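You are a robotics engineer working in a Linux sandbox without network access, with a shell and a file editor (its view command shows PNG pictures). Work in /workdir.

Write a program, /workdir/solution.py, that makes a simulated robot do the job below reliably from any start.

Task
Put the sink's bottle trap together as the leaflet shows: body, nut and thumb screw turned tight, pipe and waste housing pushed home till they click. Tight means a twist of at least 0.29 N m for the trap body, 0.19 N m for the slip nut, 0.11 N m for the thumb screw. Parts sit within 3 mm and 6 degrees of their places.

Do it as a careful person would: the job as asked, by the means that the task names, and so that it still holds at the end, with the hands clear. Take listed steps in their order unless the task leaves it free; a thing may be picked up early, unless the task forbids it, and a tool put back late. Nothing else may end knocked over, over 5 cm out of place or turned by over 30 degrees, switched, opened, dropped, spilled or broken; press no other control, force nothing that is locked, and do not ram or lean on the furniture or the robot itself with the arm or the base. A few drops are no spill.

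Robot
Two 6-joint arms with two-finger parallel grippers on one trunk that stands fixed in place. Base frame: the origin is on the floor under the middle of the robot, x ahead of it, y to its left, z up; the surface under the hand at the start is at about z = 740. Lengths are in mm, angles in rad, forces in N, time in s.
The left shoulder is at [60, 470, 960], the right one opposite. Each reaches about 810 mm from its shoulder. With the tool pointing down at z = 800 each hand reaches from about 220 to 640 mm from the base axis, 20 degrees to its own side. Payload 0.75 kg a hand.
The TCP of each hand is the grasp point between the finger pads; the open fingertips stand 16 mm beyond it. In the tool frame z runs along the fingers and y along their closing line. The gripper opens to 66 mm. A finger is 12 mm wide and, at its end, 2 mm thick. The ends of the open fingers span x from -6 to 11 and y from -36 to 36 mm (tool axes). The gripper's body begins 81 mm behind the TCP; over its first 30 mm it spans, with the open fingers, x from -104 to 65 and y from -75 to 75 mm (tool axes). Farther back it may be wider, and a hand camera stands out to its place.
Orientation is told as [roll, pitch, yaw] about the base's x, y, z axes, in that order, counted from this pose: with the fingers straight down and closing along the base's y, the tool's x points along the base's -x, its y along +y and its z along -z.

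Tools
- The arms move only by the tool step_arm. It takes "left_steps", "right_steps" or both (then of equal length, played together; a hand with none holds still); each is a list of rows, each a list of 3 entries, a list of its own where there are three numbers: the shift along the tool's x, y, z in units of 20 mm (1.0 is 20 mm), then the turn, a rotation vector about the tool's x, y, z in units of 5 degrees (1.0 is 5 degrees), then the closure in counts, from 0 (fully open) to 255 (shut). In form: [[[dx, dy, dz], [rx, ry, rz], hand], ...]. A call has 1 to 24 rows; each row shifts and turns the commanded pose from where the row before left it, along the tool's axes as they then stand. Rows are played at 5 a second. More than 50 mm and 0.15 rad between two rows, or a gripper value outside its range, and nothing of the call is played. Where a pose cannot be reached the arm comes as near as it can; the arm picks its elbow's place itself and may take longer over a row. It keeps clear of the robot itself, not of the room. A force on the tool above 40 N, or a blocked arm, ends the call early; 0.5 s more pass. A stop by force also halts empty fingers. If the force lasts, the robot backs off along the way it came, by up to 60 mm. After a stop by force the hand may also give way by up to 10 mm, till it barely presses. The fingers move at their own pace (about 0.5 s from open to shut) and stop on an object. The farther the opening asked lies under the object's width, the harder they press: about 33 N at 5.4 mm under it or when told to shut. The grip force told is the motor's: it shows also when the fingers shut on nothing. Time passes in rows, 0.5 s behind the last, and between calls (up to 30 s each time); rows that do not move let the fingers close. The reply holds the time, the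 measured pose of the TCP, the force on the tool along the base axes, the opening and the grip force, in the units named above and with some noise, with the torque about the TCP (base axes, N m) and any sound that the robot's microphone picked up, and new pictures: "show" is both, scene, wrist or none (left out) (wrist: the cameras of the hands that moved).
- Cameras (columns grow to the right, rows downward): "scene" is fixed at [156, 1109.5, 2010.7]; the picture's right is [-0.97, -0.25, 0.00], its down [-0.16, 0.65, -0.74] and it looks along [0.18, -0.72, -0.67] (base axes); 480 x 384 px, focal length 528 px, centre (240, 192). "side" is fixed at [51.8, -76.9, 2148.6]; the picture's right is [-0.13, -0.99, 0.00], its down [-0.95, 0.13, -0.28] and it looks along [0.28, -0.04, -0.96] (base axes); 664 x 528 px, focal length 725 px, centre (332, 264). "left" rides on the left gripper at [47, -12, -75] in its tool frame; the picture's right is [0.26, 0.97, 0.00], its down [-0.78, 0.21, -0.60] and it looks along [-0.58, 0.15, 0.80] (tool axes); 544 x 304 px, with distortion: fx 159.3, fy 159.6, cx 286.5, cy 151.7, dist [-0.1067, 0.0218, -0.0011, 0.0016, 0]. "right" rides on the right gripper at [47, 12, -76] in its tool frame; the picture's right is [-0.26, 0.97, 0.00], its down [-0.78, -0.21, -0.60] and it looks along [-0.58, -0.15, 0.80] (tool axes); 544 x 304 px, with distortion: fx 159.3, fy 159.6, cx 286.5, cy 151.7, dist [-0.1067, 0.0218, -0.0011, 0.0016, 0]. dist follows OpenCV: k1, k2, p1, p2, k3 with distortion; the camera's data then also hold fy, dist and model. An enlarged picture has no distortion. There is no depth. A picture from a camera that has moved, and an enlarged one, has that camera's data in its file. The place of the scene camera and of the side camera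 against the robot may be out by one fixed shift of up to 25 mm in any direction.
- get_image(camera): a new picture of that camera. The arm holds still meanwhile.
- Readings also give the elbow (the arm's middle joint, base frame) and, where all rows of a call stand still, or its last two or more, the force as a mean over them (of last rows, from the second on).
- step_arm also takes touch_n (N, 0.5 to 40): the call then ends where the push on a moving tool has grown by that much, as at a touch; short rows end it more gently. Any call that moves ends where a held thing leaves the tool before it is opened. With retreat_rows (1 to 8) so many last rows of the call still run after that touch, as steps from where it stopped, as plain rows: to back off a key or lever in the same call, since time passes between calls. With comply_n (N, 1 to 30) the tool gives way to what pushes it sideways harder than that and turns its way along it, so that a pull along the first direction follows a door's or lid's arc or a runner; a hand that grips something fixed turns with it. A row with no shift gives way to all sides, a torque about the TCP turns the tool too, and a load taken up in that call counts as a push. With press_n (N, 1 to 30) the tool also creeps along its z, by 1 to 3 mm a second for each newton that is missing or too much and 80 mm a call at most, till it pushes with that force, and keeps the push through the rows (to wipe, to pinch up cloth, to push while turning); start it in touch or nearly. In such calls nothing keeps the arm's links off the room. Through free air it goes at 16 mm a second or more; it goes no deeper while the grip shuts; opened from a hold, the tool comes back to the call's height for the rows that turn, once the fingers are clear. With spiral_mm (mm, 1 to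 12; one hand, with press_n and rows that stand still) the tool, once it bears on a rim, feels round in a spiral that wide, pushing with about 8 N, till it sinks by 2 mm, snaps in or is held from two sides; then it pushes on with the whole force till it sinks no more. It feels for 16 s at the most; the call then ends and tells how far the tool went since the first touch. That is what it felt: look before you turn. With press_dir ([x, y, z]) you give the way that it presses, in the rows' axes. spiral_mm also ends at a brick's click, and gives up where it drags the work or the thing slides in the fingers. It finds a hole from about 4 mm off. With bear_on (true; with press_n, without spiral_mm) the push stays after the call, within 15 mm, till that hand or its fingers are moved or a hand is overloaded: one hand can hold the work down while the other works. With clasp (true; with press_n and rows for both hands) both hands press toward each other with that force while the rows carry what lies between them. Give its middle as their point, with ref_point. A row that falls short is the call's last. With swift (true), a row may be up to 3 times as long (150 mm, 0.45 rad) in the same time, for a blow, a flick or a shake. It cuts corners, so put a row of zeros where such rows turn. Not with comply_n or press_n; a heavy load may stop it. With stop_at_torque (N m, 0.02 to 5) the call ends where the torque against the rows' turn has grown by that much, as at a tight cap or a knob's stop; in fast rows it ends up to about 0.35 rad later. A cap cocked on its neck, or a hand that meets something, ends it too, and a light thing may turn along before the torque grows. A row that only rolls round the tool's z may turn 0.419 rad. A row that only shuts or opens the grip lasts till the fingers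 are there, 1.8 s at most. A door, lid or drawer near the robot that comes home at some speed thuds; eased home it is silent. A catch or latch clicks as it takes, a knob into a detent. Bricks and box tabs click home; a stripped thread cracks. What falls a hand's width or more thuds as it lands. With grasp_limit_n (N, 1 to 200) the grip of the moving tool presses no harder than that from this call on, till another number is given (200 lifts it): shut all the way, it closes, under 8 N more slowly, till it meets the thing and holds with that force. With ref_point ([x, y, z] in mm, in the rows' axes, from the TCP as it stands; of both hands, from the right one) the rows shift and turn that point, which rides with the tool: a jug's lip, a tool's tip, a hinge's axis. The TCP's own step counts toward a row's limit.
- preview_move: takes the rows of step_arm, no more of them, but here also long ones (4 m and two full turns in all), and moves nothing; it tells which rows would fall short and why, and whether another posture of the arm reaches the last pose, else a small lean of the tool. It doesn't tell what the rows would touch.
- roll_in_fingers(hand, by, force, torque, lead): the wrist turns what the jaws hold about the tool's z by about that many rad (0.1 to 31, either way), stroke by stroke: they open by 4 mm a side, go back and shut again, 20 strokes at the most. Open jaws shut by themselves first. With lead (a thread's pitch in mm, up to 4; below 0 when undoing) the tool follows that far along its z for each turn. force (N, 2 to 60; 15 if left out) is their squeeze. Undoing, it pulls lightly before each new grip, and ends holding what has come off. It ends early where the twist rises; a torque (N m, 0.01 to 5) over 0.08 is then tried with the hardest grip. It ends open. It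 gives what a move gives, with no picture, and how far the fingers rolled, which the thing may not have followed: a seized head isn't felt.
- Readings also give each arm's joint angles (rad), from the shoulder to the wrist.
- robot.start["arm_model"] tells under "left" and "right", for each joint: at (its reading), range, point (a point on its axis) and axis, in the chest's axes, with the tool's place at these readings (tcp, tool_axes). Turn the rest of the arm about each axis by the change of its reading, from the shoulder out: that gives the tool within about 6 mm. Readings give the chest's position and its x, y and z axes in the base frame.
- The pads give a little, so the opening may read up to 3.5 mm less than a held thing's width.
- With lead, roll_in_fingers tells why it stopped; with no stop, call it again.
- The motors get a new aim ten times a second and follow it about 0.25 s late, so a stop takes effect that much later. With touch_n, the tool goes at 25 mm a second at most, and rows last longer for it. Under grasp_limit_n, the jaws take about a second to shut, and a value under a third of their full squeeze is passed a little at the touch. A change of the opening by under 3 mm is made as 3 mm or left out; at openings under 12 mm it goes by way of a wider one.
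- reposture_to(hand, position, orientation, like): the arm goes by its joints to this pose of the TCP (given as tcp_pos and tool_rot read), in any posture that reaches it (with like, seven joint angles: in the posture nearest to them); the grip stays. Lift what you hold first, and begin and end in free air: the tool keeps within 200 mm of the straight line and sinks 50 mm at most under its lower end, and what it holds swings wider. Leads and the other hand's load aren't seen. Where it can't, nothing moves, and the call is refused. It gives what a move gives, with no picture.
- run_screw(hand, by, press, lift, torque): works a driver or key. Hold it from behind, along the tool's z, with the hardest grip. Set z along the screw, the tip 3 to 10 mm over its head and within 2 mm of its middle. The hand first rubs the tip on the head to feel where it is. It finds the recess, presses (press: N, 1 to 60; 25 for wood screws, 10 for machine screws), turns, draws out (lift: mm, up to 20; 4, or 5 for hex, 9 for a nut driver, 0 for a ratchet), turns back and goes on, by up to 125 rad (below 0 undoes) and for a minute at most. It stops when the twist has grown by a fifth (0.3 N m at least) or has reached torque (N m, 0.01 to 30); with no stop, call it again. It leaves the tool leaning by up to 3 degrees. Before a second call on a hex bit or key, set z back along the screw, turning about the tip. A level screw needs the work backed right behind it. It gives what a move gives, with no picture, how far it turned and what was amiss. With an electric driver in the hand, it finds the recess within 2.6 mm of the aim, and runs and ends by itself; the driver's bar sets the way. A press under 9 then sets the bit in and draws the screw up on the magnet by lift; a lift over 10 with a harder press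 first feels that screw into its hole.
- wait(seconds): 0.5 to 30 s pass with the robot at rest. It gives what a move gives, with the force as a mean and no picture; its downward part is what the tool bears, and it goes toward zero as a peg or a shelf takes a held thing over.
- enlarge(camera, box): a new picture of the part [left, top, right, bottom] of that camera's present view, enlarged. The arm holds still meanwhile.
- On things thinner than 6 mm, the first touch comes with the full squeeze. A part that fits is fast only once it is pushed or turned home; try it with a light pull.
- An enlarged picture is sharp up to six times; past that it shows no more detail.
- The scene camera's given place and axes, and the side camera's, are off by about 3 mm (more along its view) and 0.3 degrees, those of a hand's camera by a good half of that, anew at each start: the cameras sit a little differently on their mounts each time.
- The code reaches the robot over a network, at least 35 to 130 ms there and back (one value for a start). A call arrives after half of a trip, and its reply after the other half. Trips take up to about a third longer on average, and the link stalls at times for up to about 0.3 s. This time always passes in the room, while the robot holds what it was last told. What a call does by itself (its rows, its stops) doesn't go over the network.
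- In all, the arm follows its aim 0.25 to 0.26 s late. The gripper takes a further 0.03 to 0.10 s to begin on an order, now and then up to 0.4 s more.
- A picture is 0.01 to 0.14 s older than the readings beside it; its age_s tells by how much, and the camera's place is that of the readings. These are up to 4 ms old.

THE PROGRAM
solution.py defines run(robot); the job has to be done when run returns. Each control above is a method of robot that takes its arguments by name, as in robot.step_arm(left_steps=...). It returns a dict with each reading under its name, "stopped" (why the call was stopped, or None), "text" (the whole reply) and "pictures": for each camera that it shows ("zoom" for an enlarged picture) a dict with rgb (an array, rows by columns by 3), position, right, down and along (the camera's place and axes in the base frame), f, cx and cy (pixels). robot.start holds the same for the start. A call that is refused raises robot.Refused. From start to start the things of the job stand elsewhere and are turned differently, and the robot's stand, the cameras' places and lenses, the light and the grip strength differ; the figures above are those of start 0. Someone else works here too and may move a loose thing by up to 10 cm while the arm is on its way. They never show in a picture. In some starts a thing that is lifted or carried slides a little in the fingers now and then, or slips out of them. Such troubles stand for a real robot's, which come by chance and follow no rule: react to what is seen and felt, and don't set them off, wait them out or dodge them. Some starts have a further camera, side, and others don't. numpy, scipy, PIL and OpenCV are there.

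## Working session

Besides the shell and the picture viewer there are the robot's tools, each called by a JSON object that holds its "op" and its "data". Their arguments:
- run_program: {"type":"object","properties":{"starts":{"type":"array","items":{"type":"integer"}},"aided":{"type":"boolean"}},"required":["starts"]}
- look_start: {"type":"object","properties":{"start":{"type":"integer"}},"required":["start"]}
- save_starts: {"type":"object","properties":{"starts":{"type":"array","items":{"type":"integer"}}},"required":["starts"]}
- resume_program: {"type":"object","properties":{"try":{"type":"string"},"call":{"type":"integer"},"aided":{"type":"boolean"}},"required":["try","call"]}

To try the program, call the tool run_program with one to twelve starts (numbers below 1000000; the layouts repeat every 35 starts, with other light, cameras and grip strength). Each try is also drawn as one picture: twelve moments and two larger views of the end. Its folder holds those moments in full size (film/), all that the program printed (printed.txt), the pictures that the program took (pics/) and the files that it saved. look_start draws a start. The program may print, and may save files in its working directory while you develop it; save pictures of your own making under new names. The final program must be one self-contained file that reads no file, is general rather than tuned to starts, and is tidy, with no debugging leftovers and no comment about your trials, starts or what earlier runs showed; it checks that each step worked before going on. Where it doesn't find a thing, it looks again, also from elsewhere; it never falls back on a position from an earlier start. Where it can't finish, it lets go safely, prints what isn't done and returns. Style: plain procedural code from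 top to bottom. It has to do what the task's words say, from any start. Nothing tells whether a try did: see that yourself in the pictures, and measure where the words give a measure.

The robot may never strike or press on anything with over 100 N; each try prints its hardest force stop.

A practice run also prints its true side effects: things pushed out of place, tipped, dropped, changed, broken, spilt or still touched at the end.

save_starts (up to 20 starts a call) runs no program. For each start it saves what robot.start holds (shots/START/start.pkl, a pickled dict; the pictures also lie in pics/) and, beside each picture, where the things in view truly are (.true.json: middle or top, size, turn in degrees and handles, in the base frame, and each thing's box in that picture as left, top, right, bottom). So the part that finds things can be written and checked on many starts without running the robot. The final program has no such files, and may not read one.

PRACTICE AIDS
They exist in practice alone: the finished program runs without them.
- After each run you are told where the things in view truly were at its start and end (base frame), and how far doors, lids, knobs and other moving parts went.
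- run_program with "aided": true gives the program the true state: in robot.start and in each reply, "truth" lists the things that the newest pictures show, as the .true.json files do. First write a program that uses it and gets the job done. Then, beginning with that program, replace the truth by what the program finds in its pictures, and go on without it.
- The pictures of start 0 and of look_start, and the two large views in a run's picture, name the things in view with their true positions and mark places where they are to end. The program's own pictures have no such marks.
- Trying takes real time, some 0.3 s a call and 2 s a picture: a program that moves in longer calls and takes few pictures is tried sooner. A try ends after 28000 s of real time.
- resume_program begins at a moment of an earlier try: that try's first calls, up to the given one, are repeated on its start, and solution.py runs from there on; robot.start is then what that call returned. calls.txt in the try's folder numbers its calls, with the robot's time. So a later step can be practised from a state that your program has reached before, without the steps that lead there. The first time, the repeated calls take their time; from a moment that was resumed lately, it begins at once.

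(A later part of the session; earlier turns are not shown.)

View /workdir/tmp/m1.png

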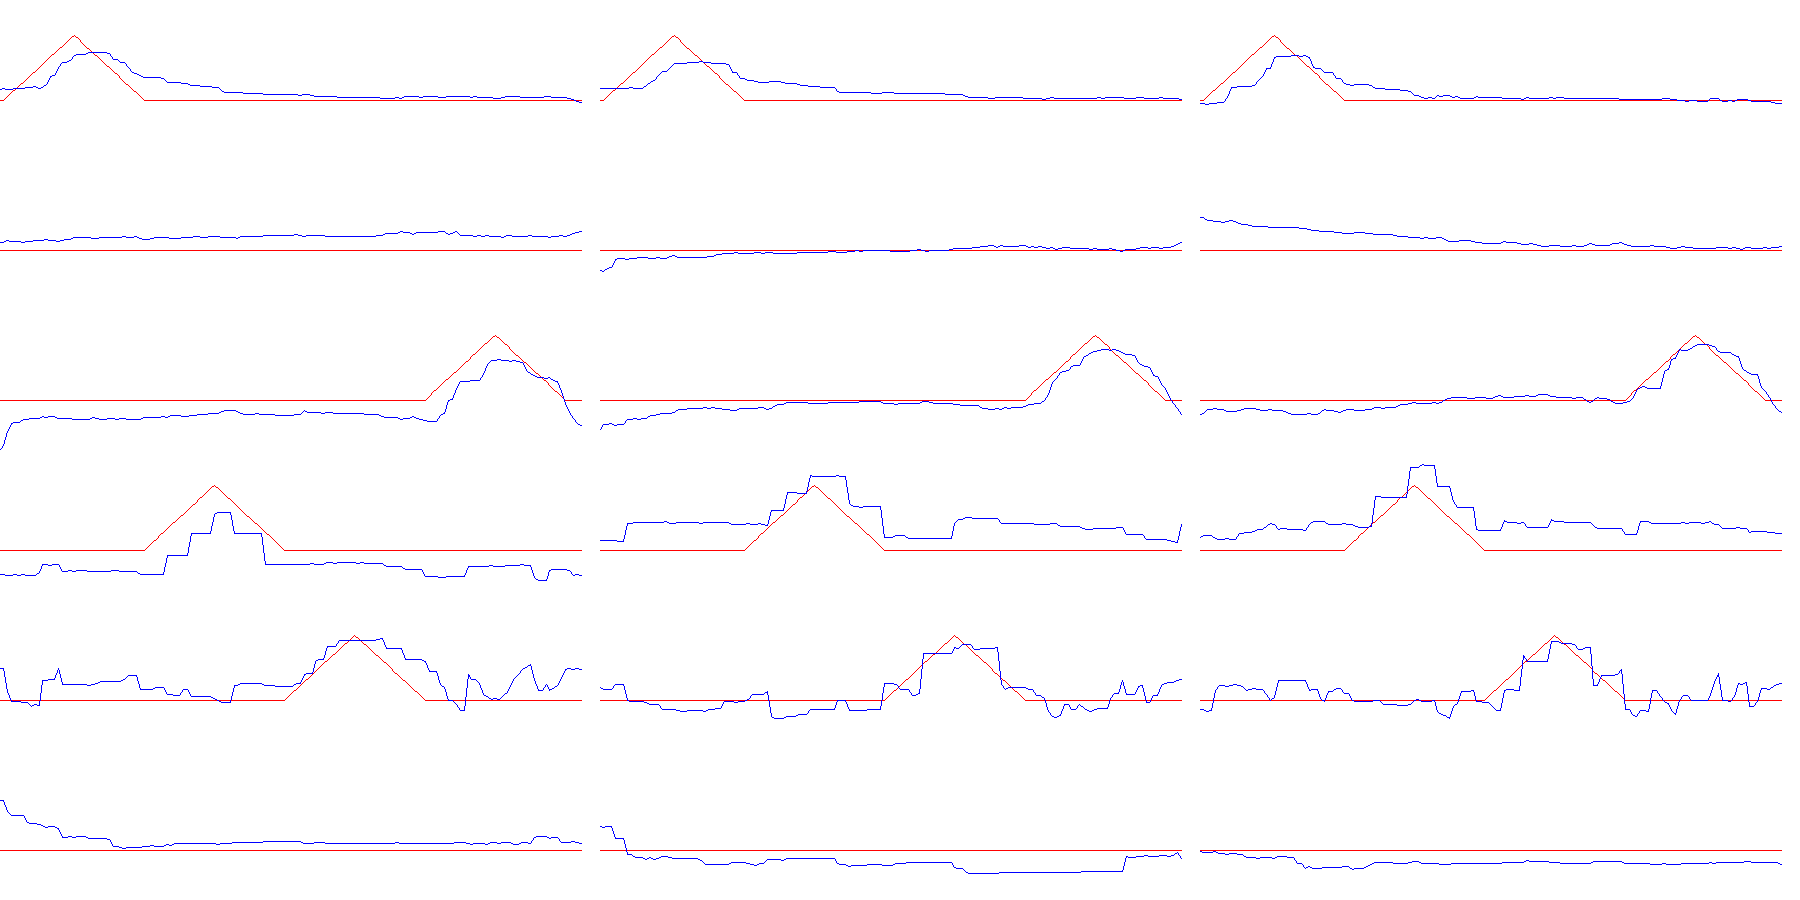

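```bash
cd /workdir && ls -la . dev tmp runs && cat dev/kin.py
```

```text
.:
total 44
drwxr-xr-x  8 agent agent 4096 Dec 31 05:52 .
drwxr-xr-x 22 root  root  4096 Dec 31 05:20 ..
drwxr-xr-x  2 agent agent 4096 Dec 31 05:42 dev
drwxr-xr-x  2 agent agent 4096 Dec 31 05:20 pics
drwxr-xr-x 12 agent agent 4096 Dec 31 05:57 runs
drwxr-xr-x 22 agent agent 4096 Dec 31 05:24 shots
-rw-r--r--  1 agent agent 5663 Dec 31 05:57 solution.py
drwxr-xr-x  3 agent agent 4096 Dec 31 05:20 start0
drwxr-xr-x  2 agent agent 4096 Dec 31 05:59 tmp

dev:
total 28
drwxr-xr-x 2 agent agent 4096 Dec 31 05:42 .
drwxr-xr-x 8 agent agent 4096 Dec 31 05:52 ..
-rw-r--r-- 1 agent agent 2136 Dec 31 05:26 base0.py
-rw-r--r-- 1 agent agent 5192 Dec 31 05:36 kin.py
-rw-r--r-- 1 agent agent 7819 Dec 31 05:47 vis.py

runs:
total 48
drwxr-xr-x 12 agent agent 4096 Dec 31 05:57 .
drwxr-xr-x  8 agent agent 4096 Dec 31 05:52 ..
drwxr-xr-x  4 agent agent 4096 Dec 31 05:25 002_start0
drwxr-xr-x  4 agent agent 4096 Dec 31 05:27 003_start0
drwxr-xr-x  4 agent agent 4096 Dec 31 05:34 004_start0
drwxr-xr-x  4 agent agent 4096 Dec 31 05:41 005_start0
drwxr-xr-x  4 agent agent 4096 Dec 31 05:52 006_start0
drwxr-xr-x  4 agent agent 4096 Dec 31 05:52 006_start14
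drwxr-xr-x  4 agent agent 4096 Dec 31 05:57 007_start14
drwxr-xr-x  4 agent agent 4096 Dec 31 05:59 008_start0
drwxr-xr-x  4 agent agent 4096 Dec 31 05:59 008_start14
drwxr-xr-x  4 agent agent 4096 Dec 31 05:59 008_start9

tmp:
total 68172
drwxr-xr-x 2 agent agent     4096 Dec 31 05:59 .
drwxr-xr-x 8 agent agent     4096 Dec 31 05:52 ..
-rw-r--r-- 1 agent agent     1438 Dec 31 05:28 a1.py
-rw-r--r-- 1 agent agent     1261 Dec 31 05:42 a2.py
-rw-r--r-- 1 agent agent     1214 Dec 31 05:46 a3.py
-rw-r--r-- 1 agent agent      974 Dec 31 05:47 a4.py
-rw-r--r-- 1 agent agent     3247 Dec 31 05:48 a5.py
-rw-r--r-- 1 agent agent     1568 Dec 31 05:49 a6.py
-rw-r--r-- 1 agent agent      898 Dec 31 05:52 a7.py
-rw-r--r-- 1 agent agent      424 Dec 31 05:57 a8.py
-rw-r--r-- 1 agent agent      517 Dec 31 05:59 a9.py
-rw-r--r-- 1 agent agent     3760 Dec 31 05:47 ba.py
-rw-r--r-- 1 agent agent    20537 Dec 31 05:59 m1.png
-rw-r--r-- 1 agent agent   365363 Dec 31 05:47 m2.png
-rw-r--r-- 1 agent agent      784 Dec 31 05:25 mont.py
-rw-r--r-- 1 agent agent   101643 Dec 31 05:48 obs.pkl
-rw-r--r-- 1 agent agent   107545 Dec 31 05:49 obs2.pkl
-rw-r--r-- 1 agent agent      516 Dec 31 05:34 show.py
-rw-r--r-- 1 agent agent      927 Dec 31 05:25 tr.py
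-rw-r--r-- 1 agent agent 34566746 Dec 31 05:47 views.pkl
-rw-r--r-- 1 agent agent 34567091 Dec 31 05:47 views2.pkl
import pickle, time
import numpy as np, cv2
from scipy.spatial.transform import Rotation as Rot
R0=np.diag([-1.,1,-1])
SIDE={'left':1,'right':-1}
LO=np.array([-3.054,-1.815,0.035,-3.054,-1.832,-3.054]); HI=np.array([3.054,1.221,3.106,3.054,2.199,3.054])
OFF,UP,FORE,HAND=59.55,300.,300.,199.75
def pose(r,h):
    return np.array(r[h+'_tcp_pos'],float), Rot.from_euler('xyz',r[h+'_tool_rot']).as_matrix()@R0
def rv(R): return Rot.from_matrix(R).as_rotvec()
def rm(v): return cv2.Rodrigues(np.array(v,float))[0]
def rz(a): return rm([0,0,a])
def ry(a): return rm([0,a,0])
def down(yaw,tilt=0,spin=0): return rz(yaw)@ry(-tilt)@R0@rz(spin)
def shoulder(h): return np.array([60,470.*SIDE[h],960])
def chain(h,q):
    R=np.eye(3);p=shoulder(h);ax=[];pt=[]
    for a,k,l in zip(q,(2,1,1,2,1,2),([0,0,0],[OFF,0,UP],[0,0,0],[0,0,FORE],[0,0,0],[0,0,HAND])):
        ax.append(R[:,k]);pt.append(p);R=R@rm(np.eye(3)[k]*a);p=p+R@np.array(l,float)
    return p,R,np.array(ax),np.array(pt)
def fk(h,q): return chain(h,q)[:2]
def jac(h,q):
    p,R,ax,pt=chain(h,q); return np.vstack([np.cross(ax,p-pt).T,ax.T])
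def ik_all(h,p,R):
    d=p-HAND*R[:,2]-shoulder(h); L1=np.hypot(OFF,UP); phi=np.arctan2(OFF,UP)
    c=(d@d-L1*L1-FORE*FORE)/(2*L1*FORE)
    if abs(c)>1: return []
    e=np.arccos(c); q1=np.arctan2(d[1],d[0])
    q2=np.arctan2(np.hypot(d[0],d[1]),d[2])-np.arctan2(FORE*np.sin(e),L1+FORE*c)-phi; q3=e+phi
    M=(rz(q1)@ry(q2+q3)).T@R; out=[]
    for s in(1,-1):
        q=np.array([q1,q2,q3,np.arctan2(s*M[1,2],s*M[0,2]),s*np.arccos(np.clip(M[2,2],-1,1)),np.arctan2(s*M[2,1],-s*M[2,0])])
        out.append(q)
    return out
def ik(h,p,R,near,lim=True):
    c=[q for q in ik_all(h,np.array(p,float),R) if not lim or((q>LO+.02).all() and (q<HI-.02).all())]
    return min(c,key=lambda q:np.abs(q-near).sum()) if c else None
def joints(r,h):
    q=np.array(r[h+'_joint angles'])[[0,1,3,4,5,6]]*[-SIDE[h],1,1,-SIDE[h],1,-SIDE[h]]
    p,R=pose(r,h);P,Q=fk(h,q);W=np.r_[[1/.06]*3,[1/3e-4]*3]
    A=np.vstack([jac(h,q)*W[:,None],np.eye(6)/3e-4]);b=np.r_[np.r_[p-P,rv(R@Q.T)]*W,np.zeros(6)]
    return q+np.linalg.lstsq(A,b,rcond=None)[0]
def project(c,P):
    d=np.atleast_2d(P)-c['position']; z=d@c['along']; x=d@c['right']/z; y=d@c['down']/z
    if 'dist' in c:
        k1,k2,p1,p2,k3=c['dist'];r2=x*x+y*y;g=1+k1*r2+k2*r2*r2
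        x,y=x*g+2*p1*x*y+p2*(r2+2*x*x),y*g+p1*(r2+2*y*y)+2*p2*x*y
    return np.c_[c['cx']+c['f']*x,c['cy']+c.get('fy',c['f'])*y]
def camR(c): return np.c_[c['right'],c['down'],c['along']]
LOG=[]
class S: pass
def init(robot):
    S.robot=robot; S.r=robot.start
    S.cmd={h:joints(S.r,h) for h in SIDE}; S.g={'left':0,'right':0}
    S.mount={}
    for h in SIDE:
        p,R=pose(S.r,h);c=S.r['pictures'][h]; S.mount[h]=(R.T@(c['position']-p),R.T@camR(c))
    log('start',S.r)
def log(tag,r):
    LOG.append((tag,r,{h:S.cmd[h].copy() for h in S.cmd},{k:v for k,v in S.r.items() if k!='pictures'}))
def save(): pickle.dump(LOG,open('log.pkl','wb'))
def extra(r): return [l for l in r['text'].split('\n') if not l.startswith(('right_','chest','left_','time')) and 'joints allow' not in l]
def rep(h,tag=''):
    p,R=pose(S.r,h)
    print(tag,h,'t',S.r['time'],'p',p,'lag',np.round((S.cmd[h]-joints(S.r,h))*1000).astype(int),'F',S.r[h+'_force'],'M',S.r[h+'_moment'],'w',S.r[h+'_gripper_width'],S.r[h+'_grip_force'],S.r['stopped'] or '',extra(S.r) or '')
def play(h,qs,g=None,tag='',**kw):
    if g is not None: S.g[h]=g
    rows=[];p0,Ra=fk(h,S.cmd[h])
    for q in qs:
        p,R=fk(h,q); rows.append([(Ra.T@(p-p0)/20).tolist(),(np.degrees(rv(Ra.T@R))/5).tolist(),S.g[h]]);p0,Ra=p,R
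    for k in range(0,len(rows),24):
        S.r=S.robot.step_arm(**{h+'_steps':rows[k:k+24]},**kw)
        if S.r['stopped']: break
        if extra(S.r) and k+24<len(rows): print(extra(S.r))
    S.cmd[h]=joints(S.r,h) if S.r['stopped'] else np.array(qs[-1]); log('move '+h+' '+tag,S.r); rep(h,tag)
    return S.r
def gojoint(h,q,step=35,**kw):
    q0=S.cmd[h];n=1
    while True:
        qs=[q0+(q-q0)*i/n for i in range(n+1)];ps=[fk(h,x) for x in qs]
        if all(np.linalg.norm(a[0]-b[0])<step and np.linalg.norm(rv(a[1].T@b[1]))<.14 for a,b in zip(ps,ps[1:])) and np.abs(q-q0).max()/n<.2: break
        n+=1
    return play(h,qs[1:]+[q],**kw)
def go(h,p,R,**kw):
    q=ik(h,p,R,S.cmd[h])
    if q is None: print('no ik',p); return None
    return gojoint(h,q,**kw)
def pic(cam,box=None,tag=''):
    r=S.robot.get_image(camera=cam) if box is None else S.robot.enlarge(camera=cam,box=[int(b) for b in box])
    log('pic '+cam+' '+tag,r); return r
def cam_now(cam):
    c=dict(S.robot.start['pictures'][cam])
    if cam in SIDE:
        p,R=pose(S.r,cam);t,M=S.mount[cam];M=R@M
        c.update(position=p+R@t,right=M[:,0],down=M[:,1],along=M[:,2])
    return c
def zoom_at(cam,P,rad,tag=''):
    c=cam_now(cam);d=np.random.RandomState(0).randn(200,3);d/=np.linalg.norm(d,axis=1)[:,None]
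    uv=project(c,np.array(P)+rad*d);H,W=c['rgb'].shape[:2]
    return pic(cam,np.r_[np.clip(uv.min(0),0,[W-20,H-20]),np.clip(uv.max(0),20,[W,H])],tag)
def truth(r=None): return {t['name']:t for t in (r or S.robot.start)['truth']}
def bearing(h,p): d=np.array(p)-shoulder(h); return np.arctan2(d[1],d[0])
```

```bash
cd /workdir && cat dev/vis.py
```

```text
import numpy as np, cv2
from kin import *
# (r, z, drawn?) counter-clockwise
PROF={
'bowl':[(0,0,0),(26,0,1),(26,27,0),(29,27,1),(29,30,1),(24.3,30,0),(24.3,41.2,1),(23,43,1),(20.9,43,1),(20.9,3,0),(0,3,0)],
'seal':[(25,0,0),(28.5,0,1),(28.5,3,1),(25,3,1)],
'washer':[(16.4,0,0),(20.5,0,1),(20.5,6,1),(17.5,6,1),(16.4,5,1)],
'gasket':[(22,0,0),(28.5,0,1),(28.5,4,1),(22,4,1)],
'nut':[(23.8,0,1),(27.5,0,1),(27.5,18,1),(26.5,19,1),(17.5,19,1),(16.7,18,0),(16.7,16,1),(23.8,16,0)],
'pipe':[(13,0,1),(15,0,1),(16,1.2,1),(16,67,0),(19,67,1),(19,71,1),(16,71,0),(16,83.8,1),(15,85,1),(13,85,1)],
'housing':[(16.7,0,0),(19.8,0,1),(19.8,18.4,0),(28.5,27,1),(28.5,36,1),(21.2,36,0),(21.2,38,1),(20.4,39,1),(18.2,39,1),(18.2,20,0)],
'strainer':[(3.8,0,0),(17,0,1),(17,9.5,0),(29,9.5,1),(29,11,0),(28.2,12,1),(16.4,12,1),(15.6,11,0),(15.6,2,0),(3.8,2,1)],
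'screw':[(0,0,0),(2,0,1),(3,1,0),(3,14,0),(7,14,1),(7,25,0),(12,25,1),(12,36.2,1),(11,37,1),(0,37,0)],
'body':[(25.4,0,1),(28.5,0,1),(28.5,14,1),(27.6,14,0),(27.6,61,1),(25.7,63,1),(23.1,63,0),(23.1,78,1),(20.9,78,1),(20.9,74.5,0),(16.4,74.5,1),(16.4,58,0),(24.7,58,0)],
}
NAMES={'trap bowl':'bowl','bowl seal':'seal','pipe washer':'washer','waste gasket':'gasket','slip nut':'nut','inlet pipe':'pipe','waste housing':'housing','waste strainer':'strainer','thumb screw':'screw','trap body':'body'}
def hits(prof,P,D):
    a=np.array(prof,float)[:,:2];b=np.roll(a,-1,0)
    dz=b[:,1]-a[:,1];flat=np.abs(dz)<1e-6;k=(b[:,0]-a[:,0])/np.where(flat,1,dz)
    px,py,pz=P.T[:,:,None];dx,dy,dzz=D.T[:,:,None]
    r0=a[:,0]+k*(pz-a[:,1]);r1=k*dzz
    A=dx*dx+dy*dy-r1*r1;B=px*dx+py*dy-r0*r1;C=px*px+py*py-r0*r0
    with np.errstate(all='ignore'):
        s=np.sqrt(B*B-A*C);out=[]
        for t in((-B+s)/A,(-B-s)/A):
            z=pz+t*dzz;out.append(np.where(~flat&((z-a[:,1])*(z-b[:,1])<=0),t,np.nan))
        t=(a[:,1]-pz)/dzz;r=np.hypot(px+t*dx,py+t*dy)
        out.append(np.where(flat&((r-a[:,0])*(r-b[:,0])<=0),t,np.nan))
    return np.hstack(out)
def outline(prof,eye,gap=1.5):
    a=np.array(prof,float);d=np.roll(a[:,:2],-1,0)-a[:,:2];L=np.hypot(*d.T);n=np.c_[d[:,1],-d[:,0]]/L[:,None]
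    P=[];T=[];N=[];I=[]
    for i,(r,z,on) in enumerate(a):
        if on:
            ph=np.linspace(0,2*np.pi,max(12,int(6.28*r/gap)),endpoint=False);c,s=np.cos(ph),np.sin(ph);m=n[i]+n[i-1]
            P.append(np.c_[r*c,r*s,z+0*c]);T.append(np.c_[-s,c,0*c]);N.append(np.c_[m[0]*c,m[0]*s,m[1]+0*c]);I.append(i+0*c)
        if n[i,0]>.3 and L[i]>1.2:
            co=(r-n[i,1]/n[i,0]*(eye[2]-z))/max(np.hypot(*eye[:2]),1e-6)
            if abs(co)<1:
                for ph in np.arctan2(eye[1],eye[0])+np.array([1,-1])*np.arccos(co):
                    k=max(1,int(L[i]/gap));u=(np.arange(k)+.5)/k;c,s=np.cos(ph),np.sin(ph);t=np.array([d[i,0]*c,d[i,0]*s,d[i,1]])
                    P.append([r*c,r*s,z]+u[:,None]*t);T.append(np.tile(t/L[i],(k,1)));N.append(np.tile([n[i,0]*c,n[i,0]*s,n[i,1]],(k,1)));I.append(i+u)
    P,T,N,I=map(np.concatenate,(P,T,N,I))
    D=eye-P;D/=np.linalg.norm(D,axis=1)[:,None];t=hits(prof,P+.03*N,D)
    v=~(t>0).any(1);kind=np.where(~(t<0).any(1),2,np.where((t>-1.5).any(1),0,1))
    return P[v],T[v],kind[v],I[v]
def prep(rgb): return cv2.GaussianBlur(rgb.astype(np.float32),(0,0),.7)
def normals(c,P,T):
    u=project(c,P);t=project(c,P+.1*T)-u;t/=np.linalg.norm(t,axis=1)[:,None]+1e-12
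    return u,np.c_[t[:,1],-t[:,0]]
def cands(img,u,n,rng,K=4):
    s=np.arange(-rng-1.5,rng+1.6,.5);t=np.c_[-n[:,1],n[:,0]];v=0
    for o in(-1.5,0,1.5):
        xy=((u+o*t)[:,None]+s[None,:,None]*n[:,None]).astype(np.float32)
        v=v+cv2.remap(img,xy[...,0],xy[...,1],cv2.INTER_CUBIC,borderMode=cv2.BORDER_REPLICATE)/3
    g=np.linalg.norm(v[:,2:]-v[:,:-2],axis=2)/(0.35+v[:,1:-1].mean(2)/150);s=s[2:-2];a,b,c=g[:,:-2],g[:,1:-1],g[:,2:]
    pk=np.where((b>a)&(b>=c),b,0);off=s+.25*(a-c)/np.minimum(a-2*b+c,-1e-6)
    i=np.argsort(-pk,1)[:,:K]
    return np.clip(np.take_along_axis(off,i,1),-99,99),np.take_along_axis(pk,i,1)
def omaps(rgb,sc,blur=1.0):
    im=cv2.GaussianBlur(cv2.resize(rgb,None,fx=sc,fy=sc,interpolation=cv2.INTER_AREA).astype(np.float32),(0,0),.6)
    gx=cv2.Scharr(im,-1,1,0)/32;gy=cv2.Scharr(im,-1,0,1)/32
    a=(gx*gx-gy*gy).sum(2);b=(2*gx*gy).sum(2);m=np.sqrt(np.hypot(a,b))/(0.35+im.mean(2)/150);th=np.arctan2(b,a);m=m*m/(m*m+6**2)
    return [cv2.GaussianBlur((m*(np.maximum(np.cos(th-k*np.pi/6),0)**4-.15)).astype(np.float32),(0,0),blur) for k in range(12)]
def shift_scores(maps,u,n,w,sc,R):
    b=np.round(np.arctan2(n[:,1],n[:,0])/(np.pi/12)).astype(int)%12;x=np.round((u+.5)*sc-.5).astype(int);H,W=maps[0].shape
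    pad=[np.pad(m,2*R) for m in maps];acc=np.zeros((2*R+1,2*R+1),np.float32)
    for (i,j),k,ww in zip(x,b,w):
        if -R<=i<W+R and -R<=j<H+R: acc+=ww*pad[k][j+R:j+3*R+1,i+R:i+3*R+1]
    return acc/w.sum()
KW=np.array([.4,.8,1.])
def dark(c,u):
    m=cv2.dilate(cv2.morphologyEx((c['rgb'].max(2)<62).astype(np.uint8),cv2.MORPH_OPEN,np.ones((19,19))),np.ones((25,25)))
    H,W=m.shape;m*=W==544;x=np.round(u).astype(int);ins=(x[:,0]>2)&(x[:,0]<W-3)&(x[:,1]>2)&(x[:,1]<H-3)
    return ~ins|(m[np.clip(x[:,1],0,H-1),np.clip(x[:,0],0,W-1)]>0)
def world(c,things,gap=1.5):
    out=[]
    for j,(nm,p,R) in enumerate(things):
        P,T,k,I=outline(PROF[nm],R.T@(c['position']-p),gap);out.append((P@R.T+p,T@R.T,k,I,j+0*k))
    return [np.concatenate(x) for x in zip(*out)]
def movecam(c,w,t,about):
    c=dict(c);Q=rm(w);c['position']=Q@(c['position']-about)+about+t
    for k in('right','down','along'): c[k]=Q@c[k]
    return c
def dproj(c,P,n):
    d=P-c['position'];z=d@c['along'];x=d@c['right']/z;y=d@c['down']/z
    return c['f']/z[:,None]*(n[:,:1]*(c['right']-x[:,None]*c['along'])+n[:,1:]*(c['down']-y[:,None]*c['along']))
def coarse(c,things,R=30,rolls=(0,),zooms=(.94,.97,1,1.03,1.06)):
    mid=np.mean([p+Q[:,2]*max(v[1] for v in PROF[nm])/2 for nm,p,Q in things],0)
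    for it in range(2):
        ray=mid-c['position'];sc=min(1,1.3*(ray@c['along'])/c['f']);maps=omaps(c['rgb'],sc);best=(-9,)
        for ro in rolls:
          for zm in zooms:
            c2=movecam(c,ray/np.linalg.norm(ray)*ro/(1+it),ray*(1-zm)/(1+it),mid)
            P,T,k,I,_=world(c2,things,3);u,n=normals(c2,P,T);a=shift_scores(maps,u,n,KW[k],sc,R);j,i=np.unravel_index(a.argmax(),a.shape)
            if a.max()>best[0]: best=(a.max(),c2,np.array([i-R,j-R])/sc)
        _,c,s=best;u=project(c,mid)[0]+s;d=camR(c)@[(u[0]-c['cx'])/c['f'],(u[1]-c['cy'])/c['f'],1];ray=mid-c['position']
        c=movecam(c,np.cross(d/np.linalg.norm(d),ray/np.linalg.norm(ray)),0,c['position'])
    return c,best[0],mid
def refine(c,things,mid,sig=(3,2,1.3,1,.8,.7),prior=(30,.1)):
    img=prep(c['rgb'])
    for s in sig:
        P,T,k,I,j=world(c,things,1);u,n=normals(c,P,T);ok=~dark(c,u);P,k,I,j,u,n=[x[ok] for x in(P,k,I,j,u,n)]
        off,st=cands(img,u,n,int(3*s+2));G=dproj(c,P,n);J=-np.c_[G,np.cross(P-mid,G)];x=np.zeros(6);q=st*st/(st*st+64)*np.sqrt(st/(st.max(1,keepdims=True)+1e-6))
        for it in range(8):
            r=off-(J@x)[:,None];w=q*np.exp(-.5*(r/s)**2);w=w/(w.sum(1,keepdims=True)+.15);W=w.sum(1);y=(w*off).sum(1)/(W+1e-9);W=W*KW[k]
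            H=J.T@(J*W[:,None])+np.diag([prior[0]**-2]*3+[prior[1]**-2]*3);x=np.linalg.solve(H,J.T@(W*y))
        c=movecam(c,x[3:],x[:3],mid)
    res=y-J@x
    return c,dict(P=P,G=G,J=J,W=W,res=res,I=I,j=j,k=k,H=H,sup=W.sum()/KW[k].sum(),rms=np.sqrt((W*res**2).sum()/W.sum()))
def draw(c,things,z=2):
    im=cv2.resize(c['rgb'],None,fx=z,fy=z,interpolation=cv2.INTER_CUBIC);P,T,k,I,_=world(c,things)
    uv=(project(c,P)+.5)*z-.5
    for u,kk in zip(uv,k): cv2.circle(im,tuple(np.round(u*16).astype(int).tolist()),12,[(255,0,255),(0,255,255),(0,255,0)][kk],-1,cv2.LINE_AA,4)
    lo=np.maximum(uv.min(0)-12,0).astype(int);hi=(uv.max(0)+12).astype(int)
    return im[lo[1]:hi[1],lo[0]:hi[0]]
```

View /workdir/start0/pics/000_side.png

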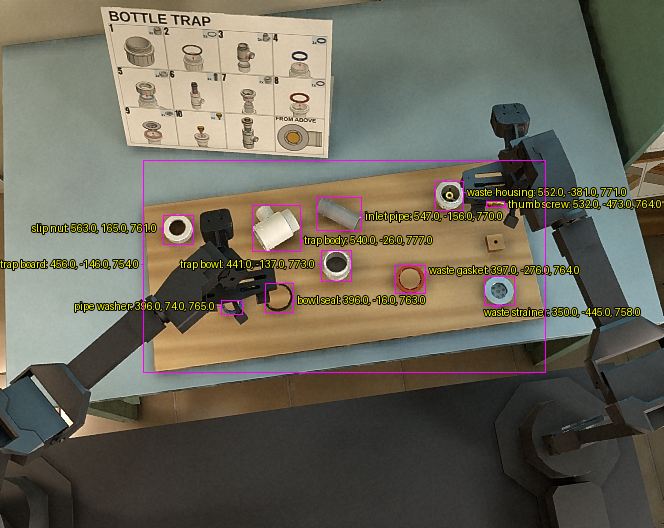

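```bash
cd /workdir && ls runs/002_start0/pics | grep png | head -50; ls runs/006_start0/pics | grep png | wc -l; cat tmp/mont.py tmp/show.py tmp/tr.py; cat tmp/a5.py
```

```text
000_left.png
000_right.png
000_scene.png
000_side.png
001_zoom.png
002_zoom.png
003_zoom.png
004_zoom.png
005_zoom.png
006_zoom.png
007_zoom.png
008_zoom.png
009_zoom.png
010_zoom.png
011_zoom.png
4
import sys
from PIL import Image, ImageDraw
def mont(files,out,cols,scale=1.0,label=True):
    ims=[Image.open(f).convert('RGB') if isinstance(f,str) else f for f in files]
    ims=[i.resize((int(i.width*scale),int(i.height*scale)),Image.LANCZOS) for i in ims]
    w=max(i.width for i in ims);h=max(i.height for i in ims)
    rows=(len(ims)+cols-1)//cols
    M=Image.new('RGB',(w*cols,h*rows))
    for k,i in enumerate(ims):
        M.paste(i,((k%cols)*w,(k//cols)*h))
        if label and isinstance(files[k],str):
            ImageDraw.Draw(M).text(((k%cols)*w+2,(k//cols)*h+2),'/'.join(files[k].split('/')[-3:]).replace('/pics','').replace('.png',''),fill=(255,255,0))
    M.save(out)
if __name__=='__main__':
    mont(sys.argv[4:],sys.argv[1],int(sys.argv[2]),float(sys.argv[3]))
import pickle,sys,re
from PIL import Image,ImageDraw
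sys.path.insert(0,'/workdir/tmp')
from mont import mont
L=pickle.load(open(sys.argv[1]+'/log.pkl','rb'));ims=[]
for i,(tag,r,*_) in enumerate(L):
    if tag.startswith('pic') and re.search(sys.argv[2],f'#{i} '+tag):
        im=Image.fromarray(list(r['pictures'].values())[0]['rgb']);ImageDraw.Draw(im).text((2,2),f'{i} {tag}',fill=(255,255,0));ims.append(im)
mont(ims,sys.argv[5] if len(sys.argv)>5 else '/workdir/tmp/m1.png',int(sys.argv[3]),float(sys.argv[4]))
import json,glob,pickle
import numpy as np
names=['trap board','trap bowl','bowl seal','pipe washer','waste gasket','waste strainer','trap body','slip nut','inlet pipe','waste housing','thumb screw']
A={}
for i in range(20):
    T={}
    for f in glob.glob(f'shots/{i}/pics/*.true.json'):
        for t in json.load(open(f))['things']: T[t['name']]=t
    A[i]=T
for n in names:
    print(n, set(tuple(A[i][n]['size']) for i in A if n in A[i]))
    print('  '+' | '.join(f"{i}:{int(t['centre'][0])},{int(t['centre'][1])},{int(t['centre'][2])} y{t['yaw']:.0f} t{t['tilt']}" for i in A for t in [A[i].get(n)] if t))
print(set(n for i in A for n in A[i]))
for i in range(20):
    s=pickle.load(open(f'shots/{i}/start.pkl','rb'))
    print(i,s['left_tcp_pos'],s['right_tcp_pos'],s['chest position'],[ (k,np.round(p['position']).tolist(),p['f']) for k,p in s['pictures'].items() if k in('scene','side')], s['pictures']['left']['f'])
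from a2 import *
from scipy.optimize import least_squares
obs=pickle.load(open('tmp/obs.pkl','rb'));st=L5[0][1]
def grav(h,q):
    p,R,ax,pt=chain(h,q)
    ms=[(1,.8,.3*pt[1]+.7*pt[2]),(2,.75,.5*pt[2]+.5*pt[4]),(4,.15,pt[4]+45*R[:,2]),(5,.6,p+R@[-12,0,-95])]
    return np.array([sum(m*ax[j]@np.cross(c-pt[j],[0,0,-9.81e-3]) for k,m,c in ms if k>=j) for j in range(6)])
for o in obs:
    h=o['h'];p,R=pose(st,h);c=st['pictures'][h];t,M=R.T@(c['position']-p),R.T@camR(c)
    c=o['c'];U,_,Vt=np.linalg.svd(camR(c)@M.T);o['R']=U@Vt;o['p']=c['position']-o['R']@t;q=ik(h,o['p'],o['R'],o['q'],lim=False);o['creep']=q-o['q'];o['q']=q
def skew(v): return np.array([[0,-v[2],v[1]],[v[2],0,-v[0]],[-v[1],v[0],0]])
def cols(o,use):
    h,q=o['h'],o['q'];p,R,ax,pt=chain(h,q);J=jac(h,q);g=grav(h,q);Z=np.zeros((3,3));I=np.eye(3)
    B={'off':(J,.03),'sag':(J*g,.02),'back':(J*np.sign(o['cmd']-o['qprev']),.01),'gsign':(J*np.tanh(g/.02),.01),'mount':(np.r_[R,Z],2),'mrot':(np.r_[Z,R],.02),
       'base':(np.r_[I,Z],3),'brot':(np.r_[-skew(p-pt[0]),I],.01),'gain':(J*q,.01),'len':(np.r_[np.c_[(pt[2]-pt[1])/305,(pt[4]-pt[2])/300],Z[:,:2]],1),'sin':(np.c_[J*np.sin(q),J*np.cos(q)],.005)}
    A=np.hstack([B[k][0] for k in use]);s=np.concatenate([[B[k][1]]*B[k][0].shape[1] for k in use]);nm=[(k,B[k][0].shape[1]) for k in use]
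    return A,s,nm
def solve(os,use,verbose=True):
    A=[cols(o,use) for o in os];s=A[0][1]
    def res(x,raw=False):
        out=[]
        for o,(a,_,_) in zip(os,A):
            d=a@(x*s);cm=movecam(o['c'],d[3:],d[:3],o['p']);Q=camR(o['c3'])@camR(cm).T
            m=o['p'] if raw else o['mid'];e=np.r_[o['c3']['position']+Q@(m-cm['position'])-m,rv(Q)]
            out.append(np.r_[e[:3],np.degrees(e[3:])] if raw else np.linalg.cholesky(np.linalg.inv(np.linalg.inv(o['H'])*16+np.diag([.2**2]*3+[.001**2]*3))).T@e)
        return np.array(out) if raw else np.r_[np.ravel(out),x]
    r=least_squares(res,np.zeros(len(s)),loss='soft_l1',f_scale=2);x=r.x*s;e=res(r.x,True)
    if verbose:
        print(os[0]['h'],len(os),use,'cost',round(r.cost),'rms',np.median(np.abs(e),0)*1.48);i=0
        print('    ',end='')
        for k,n in A[0][2]: print(k,(x[i:i+n]*(1 if k in('mount','base','len') else 1000)).round(1),end=' ');i+=n
        print()
    return x,e
if __name__=='__main__':
  for h in SIDE:
    os=[o for o in obs if o['h']==h];use=['off','sag','mount']
    for it in range(2):
        x,e=solve([o for o in os if o['sup']>.775],use,False)
        for o in os:
            d=cols(o,use)[0]@x;c=movecam(L5[o['i']][1]['pictures']['zoom'],d[3:],d[:3],o['p'])
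            c2,s,mid=coarse(c,o['ths'],R=6,zooms=(1,));c3,I=refine(c2,o['ths'],mid,sig=(2,1.5,1,1,.8),prior=(3,.005));del c3['rgb'];o.update(c3=c3,H=I['H'],sup=I['sup']+.08)
    os=[o for o in os if o['sup']>.775]
    for use in(['off'],['off','mount','mrot'],['off','mount','mrot','sag'],['off','mount','mrot','sag','back'],['off','mount','mrot','sag','gsign'],['off','mount','mrot','sag','base','brot'],['off','mount','mrot','sag','gain'],['off','mount','mrot','sag','sin'],['off','mount','mrot','sag','back','gsign','base','brot','gain','len']): x,e=solve(os,use)
  pickle.dump(obs,open('tmp/obs2.pkl','wb'))
  print(np.abs([o['creep'] for o in obs]).mean(0)*1000)
```

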